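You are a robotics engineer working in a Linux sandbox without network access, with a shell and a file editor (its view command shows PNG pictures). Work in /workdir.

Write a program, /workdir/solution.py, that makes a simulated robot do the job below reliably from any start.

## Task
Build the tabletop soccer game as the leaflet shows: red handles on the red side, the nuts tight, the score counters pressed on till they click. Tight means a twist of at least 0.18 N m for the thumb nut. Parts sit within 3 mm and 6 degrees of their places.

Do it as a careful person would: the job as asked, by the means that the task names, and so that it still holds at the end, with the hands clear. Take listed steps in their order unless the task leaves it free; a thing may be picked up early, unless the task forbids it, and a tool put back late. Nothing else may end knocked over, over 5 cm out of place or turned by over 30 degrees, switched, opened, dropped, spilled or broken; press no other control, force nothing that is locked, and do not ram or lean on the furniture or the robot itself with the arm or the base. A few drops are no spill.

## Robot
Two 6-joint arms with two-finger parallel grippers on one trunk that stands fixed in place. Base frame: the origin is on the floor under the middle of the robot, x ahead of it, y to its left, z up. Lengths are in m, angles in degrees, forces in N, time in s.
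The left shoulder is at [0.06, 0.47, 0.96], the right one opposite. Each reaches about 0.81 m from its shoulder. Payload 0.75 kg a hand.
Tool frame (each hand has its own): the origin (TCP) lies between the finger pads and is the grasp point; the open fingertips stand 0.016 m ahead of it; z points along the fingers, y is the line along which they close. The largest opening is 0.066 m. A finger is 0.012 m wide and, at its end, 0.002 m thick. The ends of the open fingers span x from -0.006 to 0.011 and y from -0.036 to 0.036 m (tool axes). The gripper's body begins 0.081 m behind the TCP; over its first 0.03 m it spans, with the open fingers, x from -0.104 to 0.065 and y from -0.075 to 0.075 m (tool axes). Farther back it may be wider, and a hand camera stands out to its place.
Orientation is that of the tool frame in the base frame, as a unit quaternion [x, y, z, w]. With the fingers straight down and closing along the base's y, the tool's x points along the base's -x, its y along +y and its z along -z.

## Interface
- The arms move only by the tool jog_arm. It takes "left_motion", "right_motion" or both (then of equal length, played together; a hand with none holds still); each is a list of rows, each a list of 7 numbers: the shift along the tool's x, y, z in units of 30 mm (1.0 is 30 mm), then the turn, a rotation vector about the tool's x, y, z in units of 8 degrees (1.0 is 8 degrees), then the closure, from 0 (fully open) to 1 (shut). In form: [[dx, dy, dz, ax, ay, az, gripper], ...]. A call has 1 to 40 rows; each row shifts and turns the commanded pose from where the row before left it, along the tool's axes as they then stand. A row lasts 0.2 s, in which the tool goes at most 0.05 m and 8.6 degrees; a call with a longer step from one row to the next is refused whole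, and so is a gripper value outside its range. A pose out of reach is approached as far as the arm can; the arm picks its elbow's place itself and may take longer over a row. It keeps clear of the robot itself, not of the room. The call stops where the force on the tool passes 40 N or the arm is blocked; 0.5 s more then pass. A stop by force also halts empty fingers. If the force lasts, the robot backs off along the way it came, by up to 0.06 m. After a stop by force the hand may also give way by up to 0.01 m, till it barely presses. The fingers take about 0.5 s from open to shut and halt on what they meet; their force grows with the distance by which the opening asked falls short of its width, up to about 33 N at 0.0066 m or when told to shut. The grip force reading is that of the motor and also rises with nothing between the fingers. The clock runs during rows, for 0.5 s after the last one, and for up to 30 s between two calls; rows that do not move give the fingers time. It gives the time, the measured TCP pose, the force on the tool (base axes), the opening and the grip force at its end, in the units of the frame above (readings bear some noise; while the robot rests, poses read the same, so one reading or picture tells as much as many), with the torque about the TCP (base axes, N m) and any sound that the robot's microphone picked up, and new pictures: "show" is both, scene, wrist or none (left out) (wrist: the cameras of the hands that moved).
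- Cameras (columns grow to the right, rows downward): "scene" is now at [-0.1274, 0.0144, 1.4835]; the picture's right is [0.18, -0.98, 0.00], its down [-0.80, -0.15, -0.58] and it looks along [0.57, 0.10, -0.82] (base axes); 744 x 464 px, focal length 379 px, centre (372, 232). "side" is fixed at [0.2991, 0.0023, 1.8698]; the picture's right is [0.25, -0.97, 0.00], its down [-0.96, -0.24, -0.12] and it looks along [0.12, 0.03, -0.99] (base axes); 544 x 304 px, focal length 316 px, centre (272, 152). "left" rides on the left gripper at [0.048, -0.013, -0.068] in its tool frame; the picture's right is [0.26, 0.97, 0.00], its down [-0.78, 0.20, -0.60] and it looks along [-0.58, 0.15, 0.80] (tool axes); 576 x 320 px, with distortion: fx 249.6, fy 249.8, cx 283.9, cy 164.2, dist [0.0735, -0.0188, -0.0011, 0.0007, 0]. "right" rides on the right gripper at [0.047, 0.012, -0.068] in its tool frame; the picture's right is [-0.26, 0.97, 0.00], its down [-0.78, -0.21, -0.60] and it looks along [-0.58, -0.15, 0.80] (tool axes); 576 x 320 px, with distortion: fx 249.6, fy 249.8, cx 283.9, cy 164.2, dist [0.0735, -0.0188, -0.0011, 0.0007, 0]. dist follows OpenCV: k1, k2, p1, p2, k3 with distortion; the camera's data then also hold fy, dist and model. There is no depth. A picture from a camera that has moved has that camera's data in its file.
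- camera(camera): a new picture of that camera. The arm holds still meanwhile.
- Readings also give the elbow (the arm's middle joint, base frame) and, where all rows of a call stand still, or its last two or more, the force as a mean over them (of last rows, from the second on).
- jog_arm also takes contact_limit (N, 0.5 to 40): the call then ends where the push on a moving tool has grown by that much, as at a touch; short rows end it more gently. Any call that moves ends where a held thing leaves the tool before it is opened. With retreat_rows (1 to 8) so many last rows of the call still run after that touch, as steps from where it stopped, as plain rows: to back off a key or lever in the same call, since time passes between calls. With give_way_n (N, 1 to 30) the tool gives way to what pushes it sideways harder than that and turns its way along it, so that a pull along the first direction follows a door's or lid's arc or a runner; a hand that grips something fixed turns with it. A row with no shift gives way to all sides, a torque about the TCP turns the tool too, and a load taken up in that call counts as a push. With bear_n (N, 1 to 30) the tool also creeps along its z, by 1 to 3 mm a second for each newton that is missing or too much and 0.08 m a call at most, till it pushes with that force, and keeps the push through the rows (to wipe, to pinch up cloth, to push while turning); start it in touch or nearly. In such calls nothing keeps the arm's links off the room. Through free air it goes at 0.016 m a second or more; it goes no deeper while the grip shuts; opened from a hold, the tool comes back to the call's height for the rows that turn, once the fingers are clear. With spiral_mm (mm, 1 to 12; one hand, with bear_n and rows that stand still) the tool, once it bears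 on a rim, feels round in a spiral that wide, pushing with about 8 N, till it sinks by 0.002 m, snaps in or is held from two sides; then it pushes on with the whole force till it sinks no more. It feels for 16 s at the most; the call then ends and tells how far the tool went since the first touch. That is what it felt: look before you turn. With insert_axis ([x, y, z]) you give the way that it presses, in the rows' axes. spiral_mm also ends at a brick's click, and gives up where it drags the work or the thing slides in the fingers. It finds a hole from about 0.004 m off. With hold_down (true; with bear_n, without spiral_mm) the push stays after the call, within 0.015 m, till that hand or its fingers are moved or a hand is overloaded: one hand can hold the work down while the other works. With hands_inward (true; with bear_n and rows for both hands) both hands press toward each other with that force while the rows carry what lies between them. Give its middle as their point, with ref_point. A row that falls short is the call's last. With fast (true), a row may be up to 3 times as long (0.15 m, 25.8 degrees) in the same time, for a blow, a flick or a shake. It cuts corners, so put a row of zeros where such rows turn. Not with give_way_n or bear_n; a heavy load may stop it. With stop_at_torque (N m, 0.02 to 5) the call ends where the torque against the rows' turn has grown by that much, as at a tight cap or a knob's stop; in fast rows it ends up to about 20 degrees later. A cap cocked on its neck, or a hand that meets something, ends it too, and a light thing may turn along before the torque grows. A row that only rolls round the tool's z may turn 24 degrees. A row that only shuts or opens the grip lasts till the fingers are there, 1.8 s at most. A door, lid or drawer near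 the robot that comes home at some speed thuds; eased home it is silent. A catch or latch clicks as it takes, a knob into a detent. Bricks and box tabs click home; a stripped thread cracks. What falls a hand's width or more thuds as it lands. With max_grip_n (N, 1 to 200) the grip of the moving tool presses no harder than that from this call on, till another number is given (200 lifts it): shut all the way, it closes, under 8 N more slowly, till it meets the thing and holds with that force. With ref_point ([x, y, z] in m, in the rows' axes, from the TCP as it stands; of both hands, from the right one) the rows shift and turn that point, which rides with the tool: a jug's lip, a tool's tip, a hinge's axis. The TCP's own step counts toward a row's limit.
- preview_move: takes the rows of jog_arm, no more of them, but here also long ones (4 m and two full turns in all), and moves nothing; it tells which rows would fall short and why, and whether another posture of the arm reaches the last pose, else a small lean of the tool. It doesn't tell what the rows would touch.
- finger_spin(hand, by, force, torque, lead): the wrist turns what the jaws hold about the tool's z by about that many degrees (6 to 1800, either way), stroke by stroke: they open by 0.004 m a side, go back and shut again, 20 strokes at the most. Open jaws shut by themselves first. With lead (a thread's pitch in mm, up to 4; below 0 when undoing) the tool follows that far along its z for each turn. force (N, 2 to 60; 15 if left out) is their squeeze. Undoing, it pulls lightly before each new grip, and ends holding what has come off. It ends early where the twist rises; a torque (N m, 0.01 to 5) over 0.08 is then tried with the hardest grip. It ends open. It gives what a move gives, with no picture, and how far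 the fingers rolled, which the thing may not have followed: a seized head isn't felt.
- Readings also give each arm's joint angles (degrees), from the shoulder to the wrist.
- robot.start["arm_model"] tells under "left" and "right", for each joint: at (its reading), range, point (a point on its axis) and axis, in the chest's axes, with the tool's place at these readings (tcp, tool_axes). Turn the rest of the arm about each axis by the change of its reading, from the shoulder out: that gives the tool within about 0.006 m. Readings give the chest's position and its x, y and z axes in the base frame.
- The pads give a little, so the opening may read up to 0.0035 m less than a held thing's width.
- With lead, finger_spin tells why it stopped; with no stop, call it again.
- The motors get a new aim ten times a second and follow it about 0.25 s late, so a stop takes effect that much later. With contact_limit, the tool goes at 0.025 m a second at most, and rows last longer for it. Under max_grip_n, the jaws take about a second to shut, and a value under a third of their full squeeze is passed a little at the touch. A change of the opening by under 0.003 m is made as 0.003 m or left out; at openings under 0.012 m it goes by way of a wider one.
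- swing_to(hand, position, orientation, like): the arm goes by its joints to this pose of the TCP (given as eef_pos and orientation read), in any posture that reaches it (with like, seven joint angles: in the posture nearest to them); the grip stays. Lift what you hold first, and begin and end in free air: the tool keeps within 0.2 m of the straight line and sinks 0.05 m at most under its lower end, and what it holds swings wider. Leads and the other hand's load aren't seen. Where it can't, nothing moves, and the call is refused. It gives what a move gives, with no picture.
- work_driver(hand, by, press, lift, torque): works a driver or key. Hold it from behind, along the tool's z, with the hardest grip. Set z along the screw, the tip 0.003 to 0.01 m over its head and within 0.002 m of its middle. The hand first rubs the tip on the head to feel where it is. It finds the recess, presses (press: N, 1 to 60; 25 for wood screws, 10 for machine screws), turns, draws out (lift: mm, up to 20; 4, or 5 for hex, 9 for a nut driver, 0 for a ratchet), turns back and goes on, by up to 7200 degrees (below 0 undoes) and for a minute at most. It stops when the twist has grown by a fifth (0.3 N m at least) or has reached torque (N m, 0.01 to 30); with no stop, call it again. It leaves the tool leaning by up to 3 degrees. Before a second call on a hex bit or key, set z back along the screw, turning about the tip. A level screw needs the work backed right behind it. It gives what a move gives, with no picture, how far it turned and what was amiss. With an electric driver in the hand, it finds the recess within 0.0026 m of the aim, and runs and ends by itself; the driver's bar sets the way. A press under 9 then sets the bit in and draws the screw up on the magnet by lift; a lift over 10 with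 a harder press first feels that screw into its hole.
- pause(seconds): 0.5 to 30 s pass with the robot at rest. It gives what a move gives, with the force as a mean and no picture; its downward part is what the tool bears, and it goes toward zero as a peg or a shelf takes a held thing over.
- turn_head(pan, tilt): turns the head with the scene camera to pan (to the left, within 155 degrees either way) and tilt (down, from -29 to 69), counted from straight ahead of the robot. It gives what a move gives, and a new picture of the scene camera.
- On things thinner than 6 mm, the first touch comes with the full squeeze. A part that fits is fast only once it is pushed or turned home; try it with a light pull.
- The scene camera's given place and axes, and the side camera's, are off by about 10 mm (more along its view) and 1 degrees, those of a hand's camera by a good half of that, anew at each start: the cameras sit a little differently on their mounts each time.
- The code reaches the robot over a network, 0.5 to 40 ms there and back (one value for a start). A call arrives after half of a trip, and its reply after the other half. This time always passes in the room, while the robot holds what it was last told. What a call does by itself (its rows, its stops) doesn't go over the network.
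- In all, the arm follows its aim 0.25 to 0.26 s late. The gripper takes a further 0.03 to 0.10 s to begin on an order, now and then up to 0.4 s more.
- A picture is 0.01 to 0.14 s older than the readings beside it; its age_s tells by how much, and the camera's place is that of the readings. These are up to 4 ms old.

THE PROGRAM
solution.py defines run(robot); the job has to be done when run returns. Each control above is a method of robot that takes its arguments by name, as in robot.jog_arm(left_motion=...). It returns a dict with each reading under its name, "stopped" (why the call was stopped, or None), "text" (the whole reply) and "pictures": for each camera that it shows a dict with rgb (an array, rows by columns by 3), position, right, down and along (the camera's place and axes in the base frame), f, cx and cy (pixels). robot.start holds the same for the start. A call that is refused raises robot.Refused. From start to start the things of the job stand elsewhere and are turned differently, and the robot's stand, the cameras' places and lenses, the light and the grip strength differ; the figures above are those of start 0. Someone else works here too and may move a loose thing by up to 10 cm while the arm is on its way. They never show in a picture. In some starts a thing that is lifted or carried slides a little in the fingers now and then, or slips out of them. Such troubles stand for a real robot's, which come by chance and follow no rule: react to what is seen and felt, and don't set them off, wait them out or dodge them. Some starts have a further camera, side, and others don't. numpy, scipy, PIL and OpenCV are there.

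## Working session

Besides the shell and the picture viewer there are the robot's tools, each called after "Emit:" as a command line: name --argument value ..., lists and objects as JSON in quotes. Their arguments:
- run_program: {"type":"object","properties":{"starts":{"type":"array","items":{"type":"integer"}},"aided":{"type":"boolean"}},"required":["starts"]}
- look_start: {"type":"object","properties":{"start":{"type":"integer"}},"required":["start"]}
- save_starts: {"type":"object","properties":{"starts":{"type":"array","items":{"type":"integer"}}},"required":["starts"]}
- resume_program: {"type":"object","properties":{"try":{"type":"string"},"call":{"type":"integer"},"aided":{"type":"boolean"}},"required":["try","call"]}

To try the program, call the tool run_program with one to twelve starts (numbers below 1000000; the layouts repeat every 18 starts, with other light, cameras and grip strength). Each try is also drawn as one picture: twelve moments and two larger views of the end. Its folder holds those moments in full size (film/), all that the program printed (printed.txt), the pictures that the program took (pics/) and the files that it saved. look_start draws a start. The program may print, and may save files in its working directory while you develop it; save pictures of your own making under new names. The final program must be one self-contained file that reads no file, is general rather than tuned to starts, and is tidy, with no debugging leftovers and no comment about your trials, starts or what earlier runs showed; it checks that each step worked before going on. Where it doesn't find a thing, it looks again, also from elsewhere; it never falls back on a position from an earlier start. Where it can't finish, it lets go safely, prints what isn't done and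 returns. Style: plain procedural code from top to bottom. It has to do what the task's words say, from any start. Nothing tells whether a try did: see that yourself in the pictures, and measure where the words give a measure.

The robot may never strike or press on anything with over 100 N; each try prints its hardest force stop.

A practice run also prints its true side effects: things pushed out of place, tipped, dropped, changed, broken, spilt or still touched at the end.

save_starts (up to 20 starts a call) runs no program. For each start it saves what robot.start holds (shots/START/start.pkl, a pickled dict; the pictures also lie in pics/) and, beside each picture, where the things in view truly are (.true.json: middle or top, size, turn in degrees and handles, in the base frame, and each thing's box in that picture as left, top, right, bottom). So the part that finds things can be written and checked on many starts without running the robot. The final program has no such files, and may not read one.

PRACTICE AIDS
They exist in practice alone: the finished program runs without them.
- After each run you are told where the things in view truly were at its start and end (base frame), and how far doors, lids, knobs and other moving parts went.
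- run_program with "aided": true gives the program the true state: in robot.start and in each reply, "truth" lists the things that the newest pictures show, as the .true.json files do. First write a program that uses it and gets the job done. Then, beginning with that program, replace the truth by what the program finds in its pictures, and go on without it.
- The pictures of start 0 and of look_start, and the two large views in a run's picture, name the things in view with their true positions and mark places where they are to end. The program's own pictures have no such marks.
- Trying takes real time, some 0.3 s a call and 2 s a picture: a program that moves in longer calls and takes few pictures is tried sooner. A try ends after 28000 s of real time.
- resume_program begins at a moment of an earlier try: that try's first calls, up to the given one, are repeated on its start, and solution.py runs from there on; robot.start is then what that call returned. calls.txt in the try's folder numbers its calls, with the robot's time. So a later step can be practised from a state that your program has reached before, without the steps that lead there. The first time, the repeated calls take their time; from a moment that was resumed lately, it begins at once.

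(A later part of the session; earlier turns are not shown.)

```bash
cd /workdir && cat src/a_geometry.py src/b_arms.py
```

```text
import cv2
import numpy as np
from scipy.optimize import least_squares
from scipy.spatial import ConvexHull
from scipy.spatial.transform import Rotation

MM = 0.001
DEG = np.pi / 180
UP = np.array([0.0, 0.0, 1.0])


# ---------------------------------------------------------------- poses (4 x 4 matrices, also in stacks)

def pose(p=(0, 0, 0), R=np.eye(3)):
    p, R = np.asarray(p, float), np.asarray(R, float)
    T = np.zeros(np.broadcast_shapes(p.shape[:-1], R.shape[:-2]) + (4, 4))
    T[..., :3, :3], T[..., :3, 3], T[..., 3, 3] = R, p, 1
    return T


def rotation(vector):
    vector = np.asarray(vector, float)
    return Rotation.from_rotvec(vector.reshape(-1, 3)).as_matrix().reshape(vector.shape[:-1] + (3, 3))


def turn(axis, degrees):
    """A pose that turns about 'x', 'y', 'z' or a unit vector."""
    axis = np.eye(3)["xyz".index(axis)] if isinstance(axis, str) else np.asarray(axis)
    return pose(R=rotation(np.asarray(degrees)[..., None] * DEG * axis))


def shift(x=0.0, y=0.0, z=0.0):
    return pose(np.stack(np.broadcast_arrays(x, y, z), -1))


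def inverse(T):
    R = np.swapaxes(T[..., :3, :3], -1, -2)
    return pose(-(R @ T[..., :3, 3:])[..., 0], R)


def apply(T, points):
    """Points (n x 3) under a pose, or under each pose of a stack."""
    points = np.asarray(points, float)
    if points.ndim == 1:
        return T[..., :3, :3] @ points + T[..., :3, 3]
    return points @ np.swapaxes(T[..., :3, :3], -1, -2) + T[..., None, :3, 3]


def turn_of(T):
    """The rotation vector of a pose, in degrees."""
    return Rotation.from_matrix(T[:3, :3]).as_rotvec() / DEG


def nudged(T, x):
    """T shifted by x[:3] (mm) and turned about its own origin by x[3:] (degrees), both in the outer axes."""
    x = np.asarray(x, float)
    return pose(T[..., :3, 3] + x[..., :3] * MM, rotation(x[..., 3:] * DEG) @ T[..., :3, :3])


def nudge_between(A, B):
    """The x for which nudged(A, x) is B."""
    return np.r_[(B[:3, 3] - A[:3, 3]) / MM, turn_of(B @ inverse(A))]


def yaw_of(T):
    return np.arctan2(T[..., 1, 0], T[..., 0, 0]) / DEG


def wrapped(degrees):
    return (degrees + 180) % 360 - 180


def length(v):
    return np.linalg.norm(v, axis=-1)


def ramp(x, zero_at, one_at):
    return np.clip((x - zero_at) / (one_at - zero_at), 0, 1)


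# ---------------------------------------------------------------- solids made of coloured convex pieces (mm)

def block(x0, x1, y0, y1, z0, z1):
    return np.array([[x, y, z] for x in (x0, x1) for y in (y0, y1) for z in (z0, z1)], float)


def prism(outline, axis, start, end):
    return np.array([np.insert(np.array(p, float), axis, t) for p in outline for t in (start, end)])


def lathe(profile, axis=2, at=(0, 0, 0), sides=16):
    """A turned piece; the profile lists (place along the axis, radius)."""
    angles = np.arange(sides) * 2 * np.pi / sides
    return np.array([np.insert([r * np.cos(a), r * np.sin(a)], axis, h) for h, r in profile for a in angles]) + at


def solid(pieces, step=2.0, rounding=0.0):
    """Face planes, corners and points along the edges of a list of (colour, corners). The edges of thick pieces are rounded."""
    planes, first, corners, marks = [], [], [], []
    for colour, points in pieces:
        points = np.asarray(points, float) * MM
        radius = rounding * MM * (colour != "other" and np.ptp(points, axis=0).min() > 2 * MM)
        hull = ConvexHull(points)
        faces, face = np.unique(np.round(hull.equations, 6) + 0.0, axis=0, return_inverse=True)
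        face = face.ravel()
        first.append(len(planes))
        planes += list(faces)
        corners.append(points[hull.vertices])
        for s, neighbours in enumerate(hull.neighbors):
            for j, t in enumerate(neighbours):
                n1, n2 = faces[face[s], :3], faces[face[t], :3]
                a, b = points[np.delete(hull.simplices[s], j)]
                span = length(b - a)
                if t > s and n1 @ n2 < 0.9999 and span > 0.5 * MM:
                    count = max(1, round(span / MM / step))
                    along = (np.arange(count)[:, None] + 0.5) / count
                    marks.append(np.c_[a + (b - a) * along, np.tile(np.r_[(b - a) / span, n1, n2, radius], (count, 1))])
    marks = np.vstack(marks)
    return dict(planes=np.array(planes, np.float32), first=np.array(first), corners=corners,
                colours=np.array([COLOURS.index(c) for c, _ in pieces] + [-1]),
                p=marks[:, :3], tangent=marks[:, 3:6], n1=marks[:, 6:9], n2=marks[:, 9:12], radius=marks[:, 12:])


def cast(model, C, rays):
    """Depth, colour and face normal met by camera rays; C is the solid's pose in the camera."""
    planes = model["planes"]
    slope = planes[:, :3] @ (rays @ C[:3, :3]).T.astype(np.float32)
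    slope[np.abs(slope) < 1e-9] = 1e-9
    t = -(planes[:, :3] @ inverse(C)[:3, 3] + planes[:, 3]).astype(np.float32)[:, None] / slope
    entries = np.where(slope < 0, t, -np.inf)
    near = np.maximum.reduceat(entries, model["first"])
    far = np.minimum.reduceat(np.where(slope > 0, t, np.inf), model["first"])
    near = np.where((near <= far) & (near > 0), near, np.inf)
    piece, depth = near.argmin(0), near.min(0)
    owner = np.searchsorted(model["first"], np.arange(len(planes)), "right") - 1
    face = np.where(owner[:, None] == piece, entries, -np.inf).argmax(0)
    return depth, model["colours"][np.where(np.isfinite(depth), piece, -1)], planes[face, :3]


COLOURS = ["red", "blue", "yellow", "green", "brown", "tan", "cream", "black", "other"]


# ---------------------------------------------------------------- the arms

TABLE = 0.74
HANDS = ("left", "right")
SIDE = {"left": 1, "right": -1}
OPEN = 0.066
UPPER_ARM, FOREARM, WRIST_TO_TCP = np.hypot(0.06, 0.3), 0.3, 0.2
ELBOW_BEND = np.arctan2(0.06, 0.3) / DEG

STATE = {}  # the robot, its last reply and what is known about the table
ARMS = {}   # for each hand: the commanded pose, the grip, what it holds, and its calibration


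def shoulder(hand):
    return np.array([0.06, 0.47 * SIDE[hand], 0.96])


def arm_pose(hand, q):
    """The tool's pose at the six moving joints' angles."""
    q = np.asarray(q, float)
    T = pose(shoulder(hand)) @ turn("z", q[..., 0]) @ turn("y", q[..., 1]) @ shift(0.06, 0, 0.3) @ turn("y", q[..., 2])
    return T @ shift(z=FOREARM) @ turn("z", q[..., 3]) @ turn("y", q[..., 4]) @ turn("z", q[..., 5]) @ shift(z=WRIST_TO_TCP)


def arm_joints(hand, T):
    """The joint angles for a pose of the tool; beyond reach, those of the stretched arm."""
    wrist = T[..., :3, 3] - WRIST_TO_TCP * T[..., :3, 2] - shoulder(hand)
    d = np.clip(length(wrist), 0.1, UPPER_ARM + FOREARM - 1e-6)
    swing = np.arctan2(wrist[..., 1], wrist[..., 0]) / DEG
    slope = np.arccos(wrist[..., 2] / length(wrist))
    upper = (slope - np.arccos((UPPER_ARM ** 2 + d * d - FOREARM ** 2) / (2 * UPPER_ARM * d))) / DEG - ELBOW_BEND
    fore = (slope + np.arccos((FOREARM ** 2 + d * d - UPPER_ARM ** 2) / (2 * FOREARM * d))) / DEG
    M = inverse(turn("z", swing) @ turn("y", fore)) @ T
    return np.stack([swing, upper, fore - upper, np.arctan2(M[..., 1, 2], M[..., 0, 2]) / DEG,
                     np.arccos(M[..., 2, 2].clip(-1, 1)) / DEG, np.arctan2(M[..., 2, 1], -M[..., 2, 0]) / DEG], -1)


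def strain(hand, T):
    """0 for a comfortable posture, more near the arm's limits, infinite beyond them."""
    q = arm_joints(hand, T)
    margins = np.stack([(64 - q[..., 1]) / 15, (q[..., 2] - 24) / 30, (165 - q[..., 2]) / 15, (115 - np.abs(q[..., 3])) / 40,
                        (q[..., 4] - 14) / 16, (120 - q[..., 4]) / 12, (166 - np.abs(q[..., 5])) / 25], -1)
    return np.where(margins.min(-1) > 0, np.square(1 - margins.clip(0, 1)).sum(-1), np.inf)


def call(control, **arguments):
    """Works one of the robot's controls, and keeps its reply and what was heard. Mishaps raise RuntimeError."""
    try:
        STATE["reply"] = getattr(STATE["robot"], control)(**arguments)
    except STATE["robot"].Refused as refusal:
        raise RuntimeError("%s was refused: %s" % (control, refusal))
    STATE["heard"] += "".join(line for line in STATE["reply"]["text"].splitlines() if line.startswith("heard"))
    return STATE["reply"]


def read_pose(hand):
    reply = STATE["reply"]
    return pose(reply[hand + "_eef_pos"], Rotation.from_quat(reply[hand + "_orientation"]).as_matrix())


def read_joints(hand):
    return arm_joints(hand, read_pose(hand))


def opening(hand):
    return STATE["reply"][hand + "_opening"]


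def tool_pose(hand):
    """Where the tool truly is: the readings with the joints' calibrated offsets."""
    return arm_pose(hand, read_joints(hand) + ARMS[hand]["offsets"])


def joints_for(hand, T):
    """The readings at which the tool truly is at T."""
    return arm_joints(hand, T) - ARMS[hand]["offsets"]


def lags(hand, q):
    """Reading minus command of each joint (friction and weight) while its angle grows, and while it shrinks."""
    out = length(apply(arm_pose(hand, q), [0, 0, -0.1])[:2] - shoulder(hand)[:2])
    usual = [[-0.16, 0.2, -0.2, -0.3, -0.15, -0.2], [0.24, 0.2 + 4.4 * out, 0.95, 0.22, 0.4, 0.25]]
    return usual + ARMS[hand]["trim"]


def commands_for(hand, path, rest):
    """Commands that lead each joint through its friction along the path; at rest they lie amid the dead band."""
    arm, commands = ARMS[hand], []
    for q in path:
        moving = np.abs(q - arm["planned"]) > 0.04
        arm["way"] = np.where(moving, np.sign(q - arm["planned"]), arm["way"])
        arm["planned"] = np.where(moving, q, arm["planned"])
        growing, shrinking = lags(hand, q)
        middle = arm["planned"] - (growing + shrinking) / 2
        commands.append(middle + arm["way"] * (shrinking - growing) / 2)
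    if rest:
        commands += [commands[-1]] * 3 + [middle]
    return arm_pose(hand, commands)


def rows_between(A, B, count, closure):
    D = inverse(A) @ B
    steps = [np.eye(4)] + [pose(D[:3, 3] * k / count, rotation(turn_of(D) * DEG * k / count)) for k in range(1, count + 1)]
    steps = [inverse(a) @ b for a, b in zip(steps, steps[1:])]
    return [[*(S[:3, 3] / 0.03), *(turn_of(S) / 8), closure] for S in steps]


def lose_aim(hand):
    """After a control has moved the hand by itself, the command is only known to lie near the reading."""
    q = read_joints(hand)
    ARMS[hand].update(aim=arm_pose(hand, q - lags(hand, q).mean(0)), planned=q, way=np.zeros(6), lost=True)


def command(aims, **options):
    """Plays commanded poses, equally many for each hand given."""
    rows = {hand: [] for hand in aims}
    for step in zip(*aims.values()):
        moves = [inverse(ARMS[hand]["aim"]) @ T for hand, T in zip(aims, step)]
        only_roll = all(length(D[:3, 3]) + length(D[:2, 2]) < 1e-9 for D in moves)
        count = int(max(max(length(D[:3, 3]) / 0.045, length(turn_of(D)) / (16 if only_roll else 8)) for D in moves)) + 1
        for hand, T in zip(aims, step):
            rows[hand] += rows_between(ARMS[hand]["aim"], T, count, ARMS[hand]["closure"])
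            ARMS[hand]["aim"] = T
    for first in range(0, len(rows[hand]), 40):
        reply = call("jog_arm", **{hand + "_motion": rows[hand][first:first + 40] for hand in aims}, **options)
        if reply["stopped"] or "short by" in reply["text"]:
            print([l[:60] for l in reply["text"].splitlines() if "short" in l or l.startswith((hand + "_ft", hand + "_eef"))])  # DEV
            for hand in aims:
                lose_aim(hand)
            raise RuntimeError("the arm was stopped: %s" % (reply["stopped"] or "a row fell short"))


def follow(paths, rest=True, free=True, **options):
    """Leads the hands along paths of joint readings. Free moves teach how far the joints lag."""
    before = {hand: read_joints(hand) for hand in paths}
    for hand in paths:
        if rest:
            ARMS[hand]["planned"] = before[hand]
    command({hand: commands_for(hand, path, rest) for hand, path in paths.items()}, **options)
    for hand, path in paths.items():
        arm = ARMS[hand]
        if free:
            miss = (read_joints(hand) - arm["planned"]).clip(-0.7, 0.7) * (np.abs(arm["planned"] - before[hand]) > 0.04)
            arm["trim"] = (arm["trim"] + miss * np.where(arm["way"] == [[1], [-1]], 0.7, 0.2)).clip(-2.5, 2.5)
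        if rest:
            arm["way"] = np.zeros(6)


def eased(count):
    """Shares of a way that begin and end slowly."""
    u = np.arange(1, count + 1) / count
    return (u + u * u * (3 - 2 * u)) / 2


def line(A, B, step=12 * MM):
    """Poses along the straight way from A to B."""
    x = nudge_between(A, B)
    return nudged(A, eased(int(max(length(x[:3]) * MM / step, length(x[3:]) / 4)) + 1)[:, None] * x)


def raised(T, height):
    return shift(z=height) @ T


def glide(hand, T, step=12 * MM, free=True):
    follow({hand: joints_for(hand, line(tool_pose(hand), T, step))}, free=free)


def settle(hand, T, within=0.7):
    """Brings the tool to T in free air, to within so many mm if it can."""
    for _ in range(4):
        glide(hand, T)
        miss = nudge_between(tool_pose(hand), T)
        if length(miss[:3]) < within and length(miss[3:]) < 0.4 * within:
            break


def feel(hand, z, give=2.5, step=1.5, first=0):
    """Lowers the tool to the height z in short steps, until it stays behind by about `give` mm (2 to 3 N each). Gives the mm left."""
    start, least = tool_pose(hand), np.inf
    ARMS[hand]["planned"] = read_joints(hand)
    trace = []  # DEV
    way = (start[2, 3] - z) / MM
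    for down in np.linspace(min(max(first, step), way), way, int(max(way - max(first, step), 0) / step + 1.9)):
        follow({hand: [joints_for(hand, raised(start, -down * MM))]}, rest=False, free=False)
        behind, push = (tool_pose(hand) - start)[2, 3] / MM + down, STATE["reply"][hand + "_ft_force"][2]
        trace.append("%.1f/%.0f" % (behind, push))  # DEV
        least = min(least, push, 3)
        if behind + np.clip((push - least) / 3, 0, 2.5) > give + 1.5:
            break
    print("    feel", *trace[-8:], "drift", nudge_between(start, tool_pose(hand))[:2].round(1))  # DEV
    return (tool_pose(hand)[2, 3] - z) / MM


def relax(hand):
    """Takes the push off the tool where it stands."""
    ARMS[hand].update(planned=read_joints(hand), way=np.zeros(6))
    follow({hand: [read_joints(hand)]}, rest=False, free=False)


def set_opening(hand, width, force=200):
    ARMS[hand]["closure"] = float(np.clip(1 - width / OPEN, 0, 1))
    command({hand: [ARMS[hand]["aim"]] * 4}, max_grip_n=force)


def regain_aim(hand):
    """Tells the arm to be where it is, so that its command is known again."""
    for _ in range(3):
        if ARMS[hand]["lost"]:
            lose_aim(hand)
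            T = ARMS[hand]["aim"]
            reply = call("swing_to", hand=hand, position=list(T[:3, 3]), orientation=list(Rotation.from_matrix(T[:3, :3]).as_quat()),
                         like=list(STATE["reply"][hand + "_joint angles"]))
            ARMS[hand]["lost"] = bool(reply["stopped"])


def sweep(hand, A, B, fineness=1):
    """Joint angles along the way by the joints from tool pose A to B."""
    a, b = arm_joints(hand, A), arm_joints(hand, B)
    way = length(np.diff(arm_pose(hand, np.linspace(a, b, 9))[:, :3, 3], axis=0)).sum()
    return a + eased(int(fineness * max(way / 0.03, np.abs(b - a).max() / 6)) + 1)[:, None] * (b - a)


def pointing(heading, tilt, roll=0.0):
    """The tool's turn with the fingers leaning by `tilt` toward `heading`, then rolled about their own axis."""
    return turn("z", heading) @ turn("y", 180 - np.asarray(tilt)) @ turn("z", roll)


def wake(robot):
    STATE.clear()
    STATE.update(robot=robot, reply=robot.start, heard="", front=0.4, letdowns=[])
    for hand in HANDS:
        lens = view_of(robot.start["pictures"][hand])
        mount = inverse(read_pose(hand)) @ lens["T"]
        ARMS[hand] = {"offsets": np.zeros(6), "trim": np.zeros((2, 6)), "given mount": mount, "mount": mount,
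                      "lens": dict(K=lens["K"], hidden=lens["hidden"]), "closure": 0.0, "holds": None}
        lose_aim(hand)
        regain_aim(hand)
```

```bash
cd /workdir && cat src/c_vision.py
```

```text
# ---------------------------------------------------------------- pictures

def view_of(picture):
    """A picture without distortion, with its camera's matrix K and given pose T."""
    K = np.array([[picture["f"], 0, picture["cx"]], [0, picture.get("fy", picture["f"]), picture["cy"]], [0, 0, 1.0]])
    rgb = picture["rgb"].astype(np.float32)
    hidden = np.zeros(rgb.shape[:2], bool)
    if "dist" in picture:
        u, v = cv2.initUndistortRectifyMap(K, np.array(picture["dist"]), None, K, rgb.shape[1::-1], cv2.CV_32F)
        rgb = cv2.remap(rgb, u, v, cv2.INTER_CUBIC, borderMode=cv2.BORDER_REPLICATE).clip(0, 255)
        hidden = (u < 2) | (v < 2) | (u > rgb.shape[1] - 3) | (v > rgb.shape[0] - 3)
    hidden[:2] = hidden[-2:] = hidden[:, :2] = hidden[:, -2:] = True
    left, _, right = np.linalg.svd(np.c_[picture["right"], picture["down"], picture["along"]])
    return dict(K=K, rgb=rgb, hidden=hidden, T=pose(picture["position"], left @ right), white=np.ones(3), layers={})


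def project(view, points):
    """Pixels of points in the camera's frame."""
    K = view["K"]
    return points[..., :2] / np.maximum(points[..., 2:], 1e-3) * K[[0, 1], [0, 1]] + K[:2, 2]


def rays_of(view, pixels):
    K, pixels = view["K"], np.asarray(pixels, float)
    return np.concatenate([(pixels - K[:2, 2]) / K[[0, 1], [0, 1]], np.ones(pixels.shape[:-1] + (1,))], -1)


def on_plane(view, pixels, z):
    """Where the pixels' rays meet the level plane at height z."""
    d = rays_of(view, pixels) @ view["T"][:3, :3].T
    return view["T"][:3, 3] + d * (z - view["T"][2, 3]) / np.minimum(d[..., 2:], -1e-3)


def at_pixels(image, pixels, *layer):
    u = np.clip(pixels[..., 0] + 0.5, 0, image.shape[-1] - 1).astype(int)
    v = np.clip(pixels[..., 1] + 0.5, 0, image.shape[-2] - 1).astype(int)
    return image[layer + (v, u)]


def between_pixels(image, pixels):
    pixels = pixels.astype(np.float32)
    return cv2.remap(image, pixels[..., 0], pixels[..., 1], cv2.INTER_LINEAR, borderMode=cv2.BORDER_REPLICATE)


def white_of(views):
    """A camera's colour cast, from the grey table top."""
    greys = [np.ones((20, 3))]
    for view in views:
        rgb = cv2.blur(view["rgb"], (5, 5))[::4, ::4]
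        spots = on_plane(view, np.mgrid[:view["rgb"].shape[0]:4, :view["rgb"].shape[1]:4][::-1].transpose(1, 2, 0), TABLE)
        top = rgb.max(2)
        grey = (top > 70) & (top < 245) & (rgb.min(2) > 0.72 * top) & ~view["hidden"][::4, ::4]
        grey &= (np.abs(spots[..., 0] - 0.55) < 0.25) & (np.abs(spots[..., 1]) < 0.6)
        greys.append(rgb[grey] / rgb[grey].mean(1, keepdims=True))
    return np.median(np.vstack(greys), 0)


def colour_maps(view):
    """For each of COLOURS, how much each pixel looks like it (0 to 1)."""
    rgb = cv2.GaussianBlur(view["rgb"], (0, 0), 0.6) / view["white"].astype(np.float32) / 255 + 0.01
    hue, sat, value = cv2.split(cv2.cvtColor(rgb, cv2.COLOR_RGB2HSV))
    hue = (hue + 60) % 360 - 60

    def band(a, b, c, d):
        return ramp(hue, a, b) * ramp(hue, d, c) * ramp(value, 0.06, 0.14)

    return [band(-30, -15, 8, 15) * ramp(sat, 0.35, 0.55),
            band(185, 200, 235, 255) * ramp(sat, 0.25, 0.42),
            band(35, 41, 60, 70) * ramp(sat, 0.52, 0.66),
            band(65, 85, 150, 170) * ramp(sat, 0.2, 0.38),
            band(8, 14, 27, 33) * ramp(sat, 0.4, 0.55),
            band(22, 29, 46, 56) * ramp(sat, 0.2, 0.32) * ramp(sat, 0.7, 0.58),
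            band(15, 28, 60, 75) * ramp(sat, 0.04, 0.1) * ramp(sat, 0.38, 0.26) * ramp(value, 0.22, 0.38),
            ramp(value, 0.42, 0.22) * ramp(sat * value, 0.11, 0.05),
            np.zeros_like(hue)]


def layers(view, blur):
    """The colour maps and the edge strength in eight directions (0 to 255), smeared over about `blur` pixels."""
    if 0 not in view["layers"]:
        smooth = cv2.GaussianBlur(np.sqrt(view["rgb"] + 10), (0, 0), 0.7)
        gx, gy = cv2.Sobel(smooth, -1, 1, 0) / 8, cv2.Sobel(smooth, -1, 0, 1) / 8
        xx, yy, xy = (gx * gx).sum(2), (gy * gy).sum(2), (gx * gy).sum(2)
        strength = ramp(np.sqrt(xx + yy), 0.12, 0.6)
        angle = np.arctan2(2 * xy, xx - yy) / 2
        maps = colour_maps(view) + [strength * np.cos(angle - k * np.pi / 8) ** 8 for k in range(8)]
        view["layers"][0] = [(255 * layer).astype(np.uint8) for layer in maps]
    if blur not in view["layers"]:
        shown = ~view["hidden"]
        gains = [1] * len(COLOURS) + [0.75 + 0.5 * blur] * 8
        view["layers"][blur] = np.array([cv2.convertScaleAbs(cv2.GaussianBlur(layer * shown, (0, 0), blur), alpha=gain) * shown
                                         for layer, gain in zip(view["layers"][0], gains)])
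    return view["layers"][blur]


def shade(view, mask, points, value):
    """Paints the convex shape of points (camera frame) into a mask."""
    if points[:, 2].min() > 0.01:
        cv2.fillConvexPoly(mask, cv2.convexHull(np.rint(project(view, points)).astype(np.int32)), value)


def in_sight(view, points, blockers):
    """Which points (camera frame) lie in the open picture and behind none of the blockers (solid, pose in the camera)."""
    clear = (points[:, 2] > 0.02) & ~at_pixels(view["hidden"], project(view, points))
    for model, C in blockers:
        if clear.any():
            clear[clear] = cast(model, C, points[clear] / points[clear, 2:])[0] > points[clear, 2] - 1.5 * MM
    return clear


def outline(view, model, C, blockers=(), most=500):
    """The solid's visible edge points: places (its own frame), normals in the picture, and the colours on both sides."""
    sight = model["p"] - inverse(C)[:3, 3]
    front1, front2 = (model["n1"] * sight).sum(1) < 0, (model["n2"] * sight).sum(1) < 0
    crease = (model["n1"] * model["n2"]).sum(1) < 0.75
    chosen = np.flatnonzero((front1 != front2) | (front1 & crease))
    chosen = chosen[in_sight(view, apply(C, model["p"][chosen]), ())]
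    if len(chosen) > 2 * most:
        chosen = chosen[np.linspace(0, len(chosen) - 1, 2 * most).astype(int)]
    points = apply(C, model["p"][chosen])
    pixels = project(view, points)
    along = project(view, points + model["tangent"][chosen] @ C[:3, :3].T * 1e-4) - pixels
    normals = np.c_[-along[:, 1], along[:, 0]] / (length(along)[:, None] + 1e-12)
    depth1, colour1, face1 = cast(model, C, rays_of(view, pixels - 0.25 * normals))
    depth2, colour2, face2 = cast(model, C, rays_of(view, pixels + 0.25 * normals))
    real = np.abs(np.minimum(depth1, depth2) - points[:, 2]) < MM + 0.006 * points[:, 2]
    real &= (colour1 != colour2) | ((face1 * face2).sum(1) < 0.75)
    real[real] = in_sight(view, points[real], blockers)
    p, tangent, n1, n2, radius = (model[key][chosen[real]] for key in ("p", "tangent", "n1", "n2", "radius"))
    outward = np.cross(tangent, sight[chosen[real]])
    outward = np.where((front1 != front2)[chosen[real], None], outward * (outward * (n1 + n2)).sum(1, keepdims=True), n1 + n2)
    inset = outward / (length(outward)[:, None] + 1e-15) - (n1 + n2) / (1 + (n1 * n2).sum(1, keepdims=True).clip(0, 1))
    return p + radius * inset, normals[real], colour1[real], colour2[real]


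def template(view, model, C, blockers=(), most=150):
    """Points of the solid (its own frame) with the layer that each should show, and weights."""
    places, normals, colour1, colour2 = outline(view, model, C, blockers, most)
    if len(places) < 8:
        return None
    points = apply(C, places)
    pixels = project(view, points)
    low, high = pixels.min(0), pixels.max(0)
    spots = rays_of(view, low + (high - low) * (np.arange(2 * most)[:, None] * [0.7548777, 0.5698403] % 1))
    depth, colour, _ = cast(model, C, spots)
    inner = (colour >= 0) & (colour != COLOURS.index("other"))
    spots, colour = spots[inner] * depth[inner, None], colour[inner]
    inner = in_sight(view, spots, blockers)
    spots, colour = spots[inner], colour[inner]
    border = colour1 != colour2
    direction = np.round(np.arctan2(normals[:, 1], normals[:, 0]) / (np.pi / 8)).astype(int) % 8
    edge_weight = np.where(border, 1, 0.4)
    parts = [(points, len(COLOURS) + direction, 0.5 * edge_weight / edge_weight.sum()),
             (spots, colour, np.full(len(spots), 0.3 / max(len(spots), 1)))]
    share = 0.2 / max(((colour1 >= 0) & border).sum() + ((colour2 >= 0) & border).sum(), 1)
    for own, side in ((colour1, -1), (colour2, 1)):
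        k = border & (own >= 0)
        for sign in (1, -1):
            beside = rays_of(view, pixels[k] + 1.5 * side * sign * normals[k]) * points[k, 2:]
            parts.append((beside, own[k], np.full(k.sum(), sign * share)))
    points, layer, weight = (np.concatenate(column) for column in zip(*parts))
    return apply(inverse(C), points), layer, weight


def rating(view, pattern, poses, blur):
    """How well the template fits at each pose (in the camera): about 0.8 for a clean match, 0.2 for none."""
    places, layer, weight = pattern
    stack = layers(view, blur)
    _, rows, columns = stack.shape
    lenses = ((view["K"] + [[0, 0, 0.5], [0, 0, 0.5], [0, 0, 0]]) @ poses[:, :3]).astype(np.float32)
    points = np.vstack([places.T, np.ones(len(places))]).astype(np.float32)
    fits = []
    for part in np.array_split(lenses, len(lenses) // 200 + 1):
        depth = np.maximum(part[:, 2] @ points, 1e-3)
        u = (part[:, 0] @ points / depth).clip(0, columns - 1).astype(np.int32)
        v = (part[:, 1] @ points / depth).clip(0, rows - 1).astype(np.int32)
        fits.append(stack.take(v * columns + u + (layer * rows * columns).astype(np.int32)) @ weight.astype(np.float32))
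    return np.concatenate(fits) / 255


def search(view, model, T, spread, blockers=(), tries=500, rounds=2):
    """The best matching pose near T; the matrix `spread` turns unit noise into nudges."""
    eye = inverse(view["T"])
    blockers = [(m, eye @ B) for m, B in blockers]
    random = np.random.default_rng(0)
    middle, cover, best = np.zeros(6), np.eye(6), 0.0
    scale = view["K"][0, 0] * MM / max((eye @ T)[2, 3], 0.05)
    blurs = [b for b in (8, 4, 2) if b <= 0.6 * scale * spread[0, 0]] + [1]
    for blur in blurs:
        pattern = template(view, model, eye @ nudged(T, spread @ middle), blockers)
        if pattern is None:
            return T, 0.0
        for _ in range(rounds):
            x = middle + random.standard_normal((tries, 6)) @ np.linalg.cholesky(cover).T
            x[0] = middle
            fit = rating(view, pattern, eye @ nudged(T, x @ spread.T), blur)
            top = np.argsort(0.002 * (x * x).sum(1) - fit)[:tries // 20]
            middle, best = x[top[0]], fit[top[0]]
            cover = 1.3 * (x[top] - middle).T @ (x[top] - middle) / len(top) + 0.1 * cover
    return nudged(T, spread @ middle), best


def nearest_edges(view, pixels, normals, colour1, colour2, reach):
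    """How far along its normal the picture's edge lies from each pixel, and how clear it is."""
    steps = np.arange(-reach - 1.5, reach + 1.51, 0.5)
    lines = pixels[:, None] + steps[:, None] * normals[:, None]
    sideways = np.c_[normals[:, 1], -normals[:, 0]][:, None]
    profile = sum(between_pixels(view["rgb"], lines + k * sideways) for k in (-1, 0, 1)) / 3
    change = length(profile[:, 4:] - profile[:, :-4])
    stack, steps = layers(view, 1), steps[2:-2]
    agreement = 0
    for colour, sign in ((colour1, -1), (colour2, 1)):
        shown = at_pixels(stack, lines, colour[:, None]) / 255 * ((colour >= 0) & (colour1 != colour2))[:, None]
        agreement = agreement + sign * (shown[:, 4:] - shown[:, :-4])
    peak = (change > np.roll(change, 1, 1)) & (change >= np.roll(change, -1, 1)) & (change > 8)
    peak[:, [0, -1]] = False
    peak &= ~at_pixels(view["hidden"], lines[:, 2:-2])
    merit = peak * np.sqrt(np.minimum(change, 80)) * np.exp(1.5 * agreement - (steps / reach) ** 2)
    row, best = np.arange(len(pixels)), merit.argmax(1).clip(1, len(steps) - 2)
    a, b, c = change[row, best - 1], change[row, best], change[row, best + 1]
    offset = steps[best] + 0.25 * (a - c) / np.minimum(a - 2 * b + c, -1e-6)
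    return offset, np.where(merit.max(1) > 0, np.minimum(b / 30, 1), 0)


def edge_terms(view, model, T, blockers, reach):
    """Edge offsets (pixels), their weights and how they change with a nudge of T."""
    eye = inverse(view["T"])
    places, normals, colour1, colour2 = outline(view, model, eye @ T, [(m, eye @ B) for m, B in blockers])
    if not len(places):
        return np.zeros((0, 6)), np.zeros(0), np.zeros(0)
    points = apply(eye @ T, places)
    pixels = project(view, points)
    offset, weight = nearest_edges(view, pixels, normals, colour1, colour2, reach)
    pull = np.c_[normals, -(normals * points[:, :2]).sum(1) / points[:, 2]] * view["K"][0, 0] / points[:, 2:]
    pull = pull @ eye[:3, :3]
    _, cell, crowd = np.unique((pixels // 6) @ [1, 4096], return_inverse=True, return_counts=True)
    weight = weight * np.where(colour1 == colour2, 0.5, 1) / crowd[cell]
    return np.c_[pull * MM, np.cross(places @ T[:3, :3].T, pull) * DEG], offset, weight


def refine(views, model, T, spread, blockers=(), expected=None, reaches=(3, 2, 1.5, 1.5)):
    """Fits the solid's edges to the pictures. Gives the pose, the share of edges met and the pose's information matrix."""
    expected = T if expected is None else expected
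    prior = np.linalg.inv(spread @ spread.T)
    for reach in reaches:
        J, offset, clarity = (np.concatenate(c) for c in zip(*[edge_terms(v, model, T, blockers, reach) for v in views]))
        if len(offset) < 8:
            return T, 0.0, prior
        x, back = np.zeros(6), nudge_between(T, expected)
        for width in (reach, 0.6 * reach, 0.4 * reach, 0.4 * reach):
            weight = 2 * clarity / (1 + ((offset - J @ x) / width) ** 2) ** 2
            information = J.T @ (J * weight[:, None]) + prior
            x = np.linalg.solve(information, J.T @ (weight * offset) + prior @ back)
        met = np.mean((np.abs(offset - J @ x) < 0.8) & (clarity > 0))
        T = nudged(T, x)
    return T, met, information
```

```bash
cd /workdir && cat src/d_parts.py
```

```text
# ---------------------------------------------------------------- the parts of the game (mm)

def bead(radius, half_length, axis, at):
    return lathe([(half_length * np.sin(a), radius * np.cos(a)) for a in np.array([-70, -25, 25, 70]) * DEG], axis, at, 10)


def box_solid():
    """+x is the blue end and +y the blue side."""
    pieces = [("brown", block(-167, 167, -87, 87, 0, 10)), ("green", block(-125, 125, -75, 75, 9, 10.05)),
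              ("other", block(-0.8, 0.8, -75, 75, 9, 10.1))]
    for s, colour in ((1, "blue"), (-1, "red")):
        pieces += [("other", block(s * 87.5, s * 125, -35, 35, 9, 10.1)), (colour, block(s * 89, s * 123.5, -33.5, 33.5, 9, 10.15)),
                   (colour, block(-133, 133, s * 76, s * 87.1, 18, 40.5)), ("yellow", block(-137, 137, s * 75, s * 87, 10, 52))]
        cuts = [-137, -95, -32, 32, 95, 137]
        for k in range(5):
            left, right = k > 0, k < 4
            a, b = cuts[k] + 4.6 * left, cuts[k + 1] - 4.6 * right
            side = [(a, 51), (a, 62), (a + 3 * left, 68), (b - 3 * right, 68), (b, 62), (b, 51)]
            pieces.append(("yellow", prism(side, 1, s * 75, s * 87)))
        for t in (1, -1):
            pieces += [("yellow", block(s * a, s * b, t * c, t * d, 10, 68))
                       for a, b, c, d in ((125, 137, 41, 76), (125, 128.6, 36, 42), (133.4, 137, 36, 42))]
            pieces.append(("other", lathe([(67, 2.9), (87.6, 2.9), (89, 2.1)], at=(s * 125, t * 81, 0), sides=12)))
    return solid(pieces)


def goal_solid(colour):
    """Open toward -x, with a tongue on each side and two pegs on its roof."""
    pieces = [(colour, block(0, 38, -35, 35, 58, 64)), (colour, block(35, 38, -35, 35, 0, 63)),
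              ("other", block(34.8, 37, -31, 31, 0.05, 58))]
    for s in (1, -1):
        pieces += [(colour, block(0, 38, s * 31, s * 35, 0, 63)), (colour, block(4, 8, s * 34, s * 40, 0, 58)),
                   (colour, lathe([(63, 3), (70.5, 3), (71, 2.5)], at=(19, s * 17, 0), sides=12))]
    return solid(pieces, rounding=1)


def rod_solid(colour, players):
    """The shaft lies along y, with the handle at -y."""
    pieces = [("black", lathe([(-109, 4), (111, 4)], 1, sides=12)),
              (colour, lathe([(-108, 9.6), (-142, 10.3), (-151, 8.8), (-154, 5.8)], 1, sides=12))]
    pieces += [("black", lathe([(y - 4, 7), (y + 4, 7)], 1, sides=12)) for y in (-55, 55)]
    for y in players:
        pieces += [("other", bead(6, 6, 2, (0, y, 14))), (colour, block(-5.5, 5.5, y - 8, y + 8, -10, 9)),
                   ("other", block(-5.3, 5.3, y - 7.9, y + 7.9, -21, -9)), (colour, block(-2.7, 2.7, y - 4.5, y + 4.5, -34, -20)),
                   ("black", block(-4, 4, y - 6.5, y + 6.5, -42, -33))]
    return solid(pieces)


def rail_solid():
    return solid([("brown", block(-139, 139, -10, 10, 0, 12))]
                 + [("other", lathe([(-0.05, 3.9), (12.05, 3.9)], at=(x, 0, 0), sides=12)) for x in (-125, 125)], rounding=0.8)


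def nut_solid():
    return solid([("black", lathe([(4, 13.4), (15, 13.4)])), ("black", lathe([(0, 8), (5, 8)], sides=12)),
                  ("other", lathe([(-0.05, 3.4), (15.05, 3.4)], sides=12))], rounding=0.8)


def counter_solid(colour):
    pieces = [("cream", block(-8, 8, -30, 30, 0, 9))] + [(colour, bead(7.3, 4.2, 1, (0, k * 9.2, 20))) for k in range(-2, 3)]
    for s in (1, -1):
        pieces += [("cream", block(-8, 8, s * 26, s * 30, 8, 28)), ("other", lathe([(-0.05, 3.6), (9.05, 3.6)], at=(0, s * 17, 0), sides=10))]
    return solid(pieces)


def board_solid():
    return solid([("tan", block(-130, 130, -165, 165, 0, 8))] + [("tan", block(25, 125, y - 5, y + 5, 7, 16)) for y in (-75, 75)], 4)


def rack_solid():
    return solid([("tan", block(-115, 115, -150, 150, 0, 8))] + [("tan", block(-108, 108, y - 5, y + 5, 7, 64)) for y in (-71, 89)], 4)


def finger_section(z, width):
    """The corners of one finger's cross-section at this place along the tool, with the fingers `width` apart."""
    k = (16 - z) / 36
    return np.array([[x, width / MM / 2 + y, z] for x in (-2.5 - 12.4 * k, 7.5 + 7.5 * k) for y in (3.45 * k, min(1.5 + 15.8 * k, 42))])


def finger_pieces(width, back):
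    return [("black", np.vstack([finger_section(16, width), finger_section(back, width)]) * [1, s, 1]) for s in (1, -1)]


def resting(model, turns):
    """The poses in which the solid, turned in these ways, lies on the plane z = 0."""
    return [shift(z=-apply(R, np.vstack(model["corners"]))[:, 2].min()) @ R for R in turns]


THINGS = {}


def add_thing(name, kind, model, colour, anchor, grain, rests):
    """A thing shows `colour` at its point `anchor`, and is searched for on a grid of `grain` mm. T is its pose, once seen.
    It is `checked` once a hand's camera has seen it there, `fast` when tight or clicked home, and `fitted` when its step is done."""
    corners = np.vstack(model["corners"])
    THINGS[name] = dict(name=name, kind=kind, model=model, colour=COLOURS.index(colour), anchor=np.array(anchor) * MM, grain=grain,
                        rests=rests, corners=corners, middle=(corners.min(0) + corners.max(0)) / 2, T=None,
                        checked=False, fast=False, fitted=False, misses=0)


def list_things():
    THINGS.clear()
    level = np.eye(4)
    add_thing("box", "box", box_solid(), "green", (0, 0, 10), 12, [level])
    add_thing("board", "tray", board_solid(), "tan", (0, 0, 8), 14, [level])
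    add_thing("rack", "tray", rack_solid(), "tan", (0, -110, 8), 14, [level])
    for colour in ("red", "blue"):
        model = goal_solid(colour)
        add_thing(colour + " goal", "goal", model, colour, (19, 0, 61), 6,
                  resting(model, [level, turn("y", 90), turn("y", -90), turn("x", 86), turn("x", -86)]))
    for role, players in (("striker", (-30, 30)), ("keeper", (0,))):
        for colour in ("red", "blue"):
            model = rod_solid(colour, players)
            add_thing("%s %s rod" % (colour, role), "rod", model, colour, (0, -130, 0), 6,
                      [shift(z=50 * MM)] + resting(model, [turn("x", 14), turn("y", 90), turn("y", -90)]))
    for number in (1, 2):
        model = rail_solid()
        add_thing("rail %d" % number, "rail", model, "brown", (0, 0, 6), 6, resting(model, [level, turn("x", 90)]))
    for colour in ("red", "blue"):
        model = counter_solid(colour)
        add_thing(colour + " counter", "counter", model, colour, (0, 0, 20), 4, resting(model, [level, turn("y", 90), turn("y", 180)]))
    for number in (1, 2, 3, 4):
        model = nut_solid()
        add_thing("nut %d" % number, "nut", model, "black", (0, 0, 9), 4, resting(model, [turn("y", a) for a in (0, 22, 42, 90, 180)]))


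def middle_of(thing, T=None):
    return apply(thing["T"] if T is None else T, thing["middle"])


def levelled(T):
    return shift(*T[:2, 3], TABLE) @ turn("z", yaw_of(T))


def others(*but):
    """The things whose places on the table are known."""
    return [thing for thing in THINGS.values() if thing["T"] is not None and not any(thing is b for b in but)]


def is_fixture(thing):
    return thing["fitted"] or thing["kind"] in ("box", "tray")


def fixtures(*but):
    return [thing for thing in others(*but) if is_fixture(thing)]


def loose(*but):
    return [thing for thing in others(*but) if not is_fixture(thing)]


def place(thing, T):
    """Notes a new pose of the thing (None: it is lost). What is fitted to the box goes along with it."""
    thing["T"] = T
    if thing["kind"] == "box":
        if T is not None:
            STATE["blue end"] = T[:3, 0]
        for part in THINGS.values():
            if part["fitted"]:
                part["T"] = None if T is None else T @ part["seat"]


def blockers(things):
    return [(thing["model"], thing["T"]) for thing in things]


def doubt(thing, T, mm):
    """A spread for the thing's pose (a matrix): shifts, and turns about its own axes, that move it by about `mm`."""
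    radii = np.array([length(np.delete(thing["corners"] - thing["middle"], k, 1)).max() for k in range(3)])
    spread = np.eye(6) * mm
    most = dict(nut=(20, 20, 0.1), rail=(4, 20, 20)).get(thing["kind"], 20)
    spread[3:, 3:] = T[:3, :3] * np.minimum(mm * MM / radii / DEG, most)
    return spread


# ---------------------------------------------------------------- a map of heights over the table

CELL = 2 * MM
MAP_CORNER, MAP_SIZE = np.array([0.1, -0.8]), (400, 850)


def cells_of(points):
    index = np.rint((points[..., :2] - MAP_CORNER) / CELL).astype(int)
    return index[..., 0].clip(0, MAP_SIZE[0] - 1), index[..., 1].clip(0, MAP_SIZE[1] - 1)


def heights_of(things):
    heights = np.full(MAP_SIZE, TABLE, np.float32)
    for thing in things:
        if thing.get("mapped") is not thing["T"]:
            i, j = cells_of(apply(thing["T"], thing["corners"]))
            patch = np.s_[i.min():i.max() + 1, j.min():j.max() + 1]
            spots = MAP_CORNER + CELL * np.moveaxis(np.mgrid[patch], 0, -1)
            above = np.r_[middle_of(thing)[:2], TABLE + 20]
            rays = np.c_[(spots.reshape(-1, 2) - above[:2]) / 20, -np.ones(spots[..., 0].size)]
            depth = cast(thing["model"], shift(*-above) @ thing["T"], rays)[0]
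            thing.update(mapped=thing["T"], patch=patch, top=(above[2] - depth).reshape(spots.shape[:2]))
        heights[thing["patch"]] = np.maximum(heights[thing["patch"]], thing["top"])
    return heights


def widened(heights, mm):
    size = 2 * round(mm * MM / CELL) + 1
    return cv2.dilate(heights, cv2.getStructuringElement(cv2.MORPH_ELLIPSE, (size, size)))
```

```bash
cd /workdir && cat src/e_seeing.py
```

```text
# ---------------------------------------------------------------- finding things

TABLE_RIM = 12 * MM
LEAST_FIT = dict(box=0.4, tray=0.45, goal=0.52, rod=0.3, rail=0.45, counter=0.33, nut=0.43)  # in the head's camera
LEAST_SCORE = dict(box=1.05, tray=0.9, goal=1.2, rod=1.0, rail=1.2, counter=1.0, nut=1.36)   # in a hand's camera


def nearest_blur(pixels):
    return min((1, 2, 4, 8), key=lambda blur: abs(np.log(blur / pixels)))


def without_others(view, thing):
    """The view with blanks for the other loose things, and for whatever has the thing's colour on the fixed ones."""
    blank = np.zeros(view["hidden"].shape, np.uint8)
    for other in fixtures(thing) + loose(thing):
        for colour, corners in zip(other["model"]["colours"], other["model"]["corners"]):
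            if other["kind"] != "tray" or thing["kind"] == "tray":
                shade(view, blank, apply(inverse(view["T"]) @ other["T"], corners), int(colour == thing["colour"] or not is_fixture(other)))
    layers(view, 1)
    return dict(view, hidden=view["hidden"] | (blank > 0), layers={0: view["layers"][0]})


def guesses(view, thing, spots):
    """Rough poses at which the thing might rest with its anchor over one of the spots, best first."""
    eye, grain = inverse(view["T"]), thing["grain"] * MM
    hiding = [(other["model"], eye @ other["T"]) for other in fixtures(thing)]
    distance = np.median(apply(eye, spots)[:, 2])
    blur = nearest_blur(0.7 * grain * view["K"][0, 0] / distance)
    coloured = layers(view, blur)[thing["colour"]]
    if thing["kind"] == "tray":
        coloured = cv2.dilate(coloured, np.ones((6 * blur, 6 * blur)))
    found = []
    for rank, rest in enumerate(thing["rests"]):
        anchor = apply(rest, thing["anchor"])
        seeds = spots + UP * anchor[2]
        seeds = seeds[at_pixels(coloured, project(view, apply(eye, seeds))) > 64]
        seeds = seeds[in_sight(view, apply(eye, seeds + UP * 3 * MM), hiding if thing["kind"] != "tray" else ())]
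        radius = length(apply(rest, thing["corners"])[:, :2] - anchor[:2]).max()
        count = int(np.ceil(30 * DEG * radius / (1.5 * grain)))
        fine_turns = (np.arange(count) - (count - 1) / 2) * 30 / count
        regions = np.floor(seeds[:, :2] / (0.3 * distance)) @ [1, 1000]
        for region in np.unique(regions):
            group = seeds[regions == region]
            for yaw in range(0, 360, 30):
                about = turn("z", yaw) @ shift(*-anchor) @ rest
                pattern = template(view, thing["model"], eye @ pose(group.mean(0)) @ about, most=50)
                if pattern is not None:
                    poses = (pose(group)[:, None] @ turn("z", fine_turns) @ about).reshape(-1, 4, 4)
                    fit = rating(view, pattern, eye @ poses, blur)
                    found.append((fit.max(), poses[fit.argmax()], 0.03 * (rank > 0)))
    return [(T, handicap) for _, T, handicap in sorted(found, key=lambda item: item[2] - item[0])]


def find(view, thing, near=None, within=0.04):
    """Poses at which the thing fits the picture, anywhere on the table or near a point, each with its fit; the best first."""
    grain, eye = thing["grain"] * MM, inverse(view["T"])
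    spots = np.mgrid[STATE["front"]:STATE["front"] + 0.5:grain, STATE["right"] + 0.03:STATE["left"] - 0.03:grain, :1].reshape(3, -1).T
    spots[:, 2] = heights_of(fixtures(thing))[cells_of(spots)]
    if near is not None:
        spots = spots[length((spots - near)[:, :2]) < within]
    spots = spots[in_sight(view, apply(eye, spots + UP * 0.02), ())]
    if not len(spots):
        return []
    view = without_others(view, thing)
    tried, found = [], []
    for T, handicap in guesses(view, thing, spots):
        outline_points = apply(T, thing["corners"])
        if len(tried) < 8 and all(np.abs(outline_points - before).max() > 2.5 * grain for before in tried):
            tried.append(outline_points)
            spread = doubt(thing, T, 0.7 * thing["grain"])
            spread[2] *= min(1, 0.2 / (view["T"][2, 3] - TABLE))
            T, fit = search(view, thing["model"], T, spread, blockers(fixtures(thing)), tries=300)
            found.append((T, fit - handicap))
    found.sort(key=lambda item: -item[1])
    if thing["kind"] == "box" and found and found[0][1] > 0:
        T, fit = found[0]
        ends = [T, T @ turn("z", 180)]
        found = [(max(ends, key=lambda T: T[:3, 0] @ STATE["blue end"] if "blue end" in STATE else match(view, thing["model"], T, (), 1500)), fit)]
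    return found


def match(view, model, T, hiding, most=400):
    """How well the solid at T fits the picture."""
    eye = inverse(view["T"])
    pattern = template(view, model, eye @ T, [(m, eye @ B) for m, B in hiding], most)
    return 0.0 if pattern is None else float(rating(view, pattern, (eye @ T)[None], 1)[0])


def measure(view, thing, T, spread, hiding, widths=(0.6, 1, 1, 1, 1.5, 2, 3)):
    """The thing's pose near T by a close picture, and a score: the fit plus the share of its edges that are met."""
    model, random, results = thing["model"], np.random.default_rng(0), []
    for width in (0, *widths):
        wider = spread * max(width, 1)
        start = search(view, model, nudged(T, 0.6 * width * spread @ random.standard_normal(6)), wider, hiding)[0] if width else T
        found, met, _ = refine([view], model, start, wider, hiding, expected=T)
        score, surprise = match(view, model, found, hiding) + met, length(np.linalg.solve(spread, nudge_between(T, found)))
        results.append((score - 0.02 * surprise, found, score))
    return max(results, key=lambda result: result[0])[1:]


def least_score(thing):
    """What a close picture has to score. The bar sinks for a thing that keeps being missed."""
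    return LEAST_SCORE[thing["kind"]] - 0.04 * min(thing["misses"], 5)


def sample_points(thing, T):
    marks = thing["model"]["p"]
    return apply(T, marks[np.linspace(0, len(marks) - 1, 24).astype(int)])


def share_shown(view, thing, T):
    """The share of the thing at T that the picture shows from near enough."""
    eye = inverse(view["T"])
    points = apply(eye, sample_points(thing, T))
    hiding = [(other["model"], eye @ other["T"]) for other in others(thing) if thing["kind"] not in ("box", "tray")]
    return np.mean(in_sight(view, points, hiding) & (length(points) < 0.3 + length(thing["corners"] - thing["middle"]).max()))


def is_another(view, thing, T):
    """Whether what is seen at T is rather another part of the same kind."""
    for other in THINGS.values():
        if other is not thing and other["kind"] == thing["kind"] and other["colour"] == thing["colour"]:
            if other["checked"] and other["T"] is not None and length(middle_of(other) - middle_of(thing, T)) < 0.013:
                return True
            if thing["kind"] == "rod" and match(view, other["model"], T, ()) > match(view, thing["model"], T, ()) + 0.03:
                return True
    return False


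def recognise(view, thing, near, within):
    """Measures the thing where it was, or else searches the close picture round a point. Notes it if it is there; gives the score."""
    hiding, results = blockers(others(thing)), [(None, 0.0)]
    enough = 0.25 if is_fixture(thing) else 0.6

    def consider(T, mm, widths):
        spread = doubt(thing, T, mm)
        if thing["kind"] == "tray":
            T, spread = levelled(T), np.diag([mm, mm, 0.5, 0.2, 0.2, 0.3 * mm])
        T, score = measure(view, thing, T, spread, hiding, widths)
        if not is_another(view, thing, T):
            results.append((T, score * ramp(share_shown(view, thing, T), 0, enough)))

    if thing["T"] is not None:
        consider(thing["T"], 2 if thing["checked"] else 5, (1, 2))
    if results[-1][1] < least_score(thing) + (0.1 if thing["checked"] else 0.3 if thing["kind"] == "box" else 9):
        if thing["kind"] == "tray" and thing["T"] is not None:
            consider(thing["T"] @ turn("z", 180), 5, (1, 2))
        else:
            for T, _ in find(view, thing, near, within):
                consider(T, 2, (1,))
    T, score = max(results, key=lambda result: result[1])
    if score > least_score(thing):
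        if not thing["checked"] or length(middle_of(thing, T) - middle_of(thing)) > 0.005: print("    seen", thing["name"], round(score, 2), show(T), "" if thing["T"] is None else ((middle_of(thing, T) - middle_of(thing)) / MM).round())  # DEV
        place(thing, T)
        thing["checked"] = True
    return score


def forget(thing):
    if thing["T"] is not None: print("    forget", thing["name"], show(thing["T"]))  # DEV
    place(thing, None)
    thing["checked"] = False


def take_in(view, *but):
    """Brings what is known up to date with a close picture: things that it should show, and things that are missing."""
    centre = on_plane(view, [view["K"][0, 2], 100], TABLE)
    for thing in THINGS.values():
        if thing["fitted"] or any(thing is other for other in but):
            continue
        if thing["T"] is not None and share_shown(view, thing, thing["T"]) > (0.3 if is_fixture(thing) else 0.7):
            score = recognise(view, thing, apply(thing["T"], thing["anchor"]), 0.035)
            if score < least_score(thing) - 0.25:
                thing["checked"] = False
                if not is_fixture(thing):
                    forget(thing)
        if thing["T"] is None:
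            recognise(view, thing, centre, 0.18)


def find_table(view):
    """Notes the table's near and side edges, where the bright top gives way to the dark below."""
    spots = np.moveaxis(np.mgrid[0.1:0.7:2 * MM, -0.9:1.1:2 * MM, TABLE:TABLE + 1], 0, -1)[:, :, 0]
    grey = between_pixels(view["rgb"], project(view, apply(inverse(view["T"]), spots))).min(2)
    ahead = np.median(grey[:, 275:700], 1)
    front = np.argmax((ahead[10:] - ahead[:-10])[:190]) + 5
    across = np.median(grey[front + 10:front + 110], 0)
    rise = across[10:] - across[:-10]
    STATE.update(front=spots[front, 0, 0] + TABLE_RIM, right=spots[0, np.argmax(rise[:330]) + 5, 1],
                 left=spots[0, np.argmin(rise[700:]) + 705, 1])


def scene_view():
    """A new picture of the head's camera, which stays aimed at the table."""
    view = view_of(STATE["robot"].camera(camera="scene")["pictures"]["scene"])
    view["T"] = STATE.get("head camera", view["T"])
    view["white"] = white_of([view])
    return view


def correct_head_camera(view):
    """Corrects the given pose of the head's camera by the box, whose pose the hands' cameras have measured."""
    box = THINGS["box"]
    spread = np.diag([8, 8, 8, 0.8, 0.8, 0.8])
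    spread[:3, 3:] = np.cross(np.eye(3), box["T"][:3, 3] - view["T"][:3, 3]).T * 0.8 * DEG / MM
    seen, _ = (find(view, box, box["T"][:3, 3], 0.07) or [(box["T"], 0)])[0]
    seen, _ = search(view, box["model"], pose(seen[:3, 3], box["T"][:3, :3]), spread / 4)
    seen, _, _ = refine([view], box["model"], seen, spread, expected=box["T"])
    STATE["head camera"] = view["T"] = box["T"] @ inverse(seen) @ view["T"]


def survey(view, things):
    """Searches a picture of the whole table for these things."""
    for thing in things:
        forget(thing)
        for T, fit in find(view, thing)[:1]:
            if fit > LEAST_FIT[thing["kind"]]:
                place(thing, levelled(T) if is_fixture(thing) else T)
```

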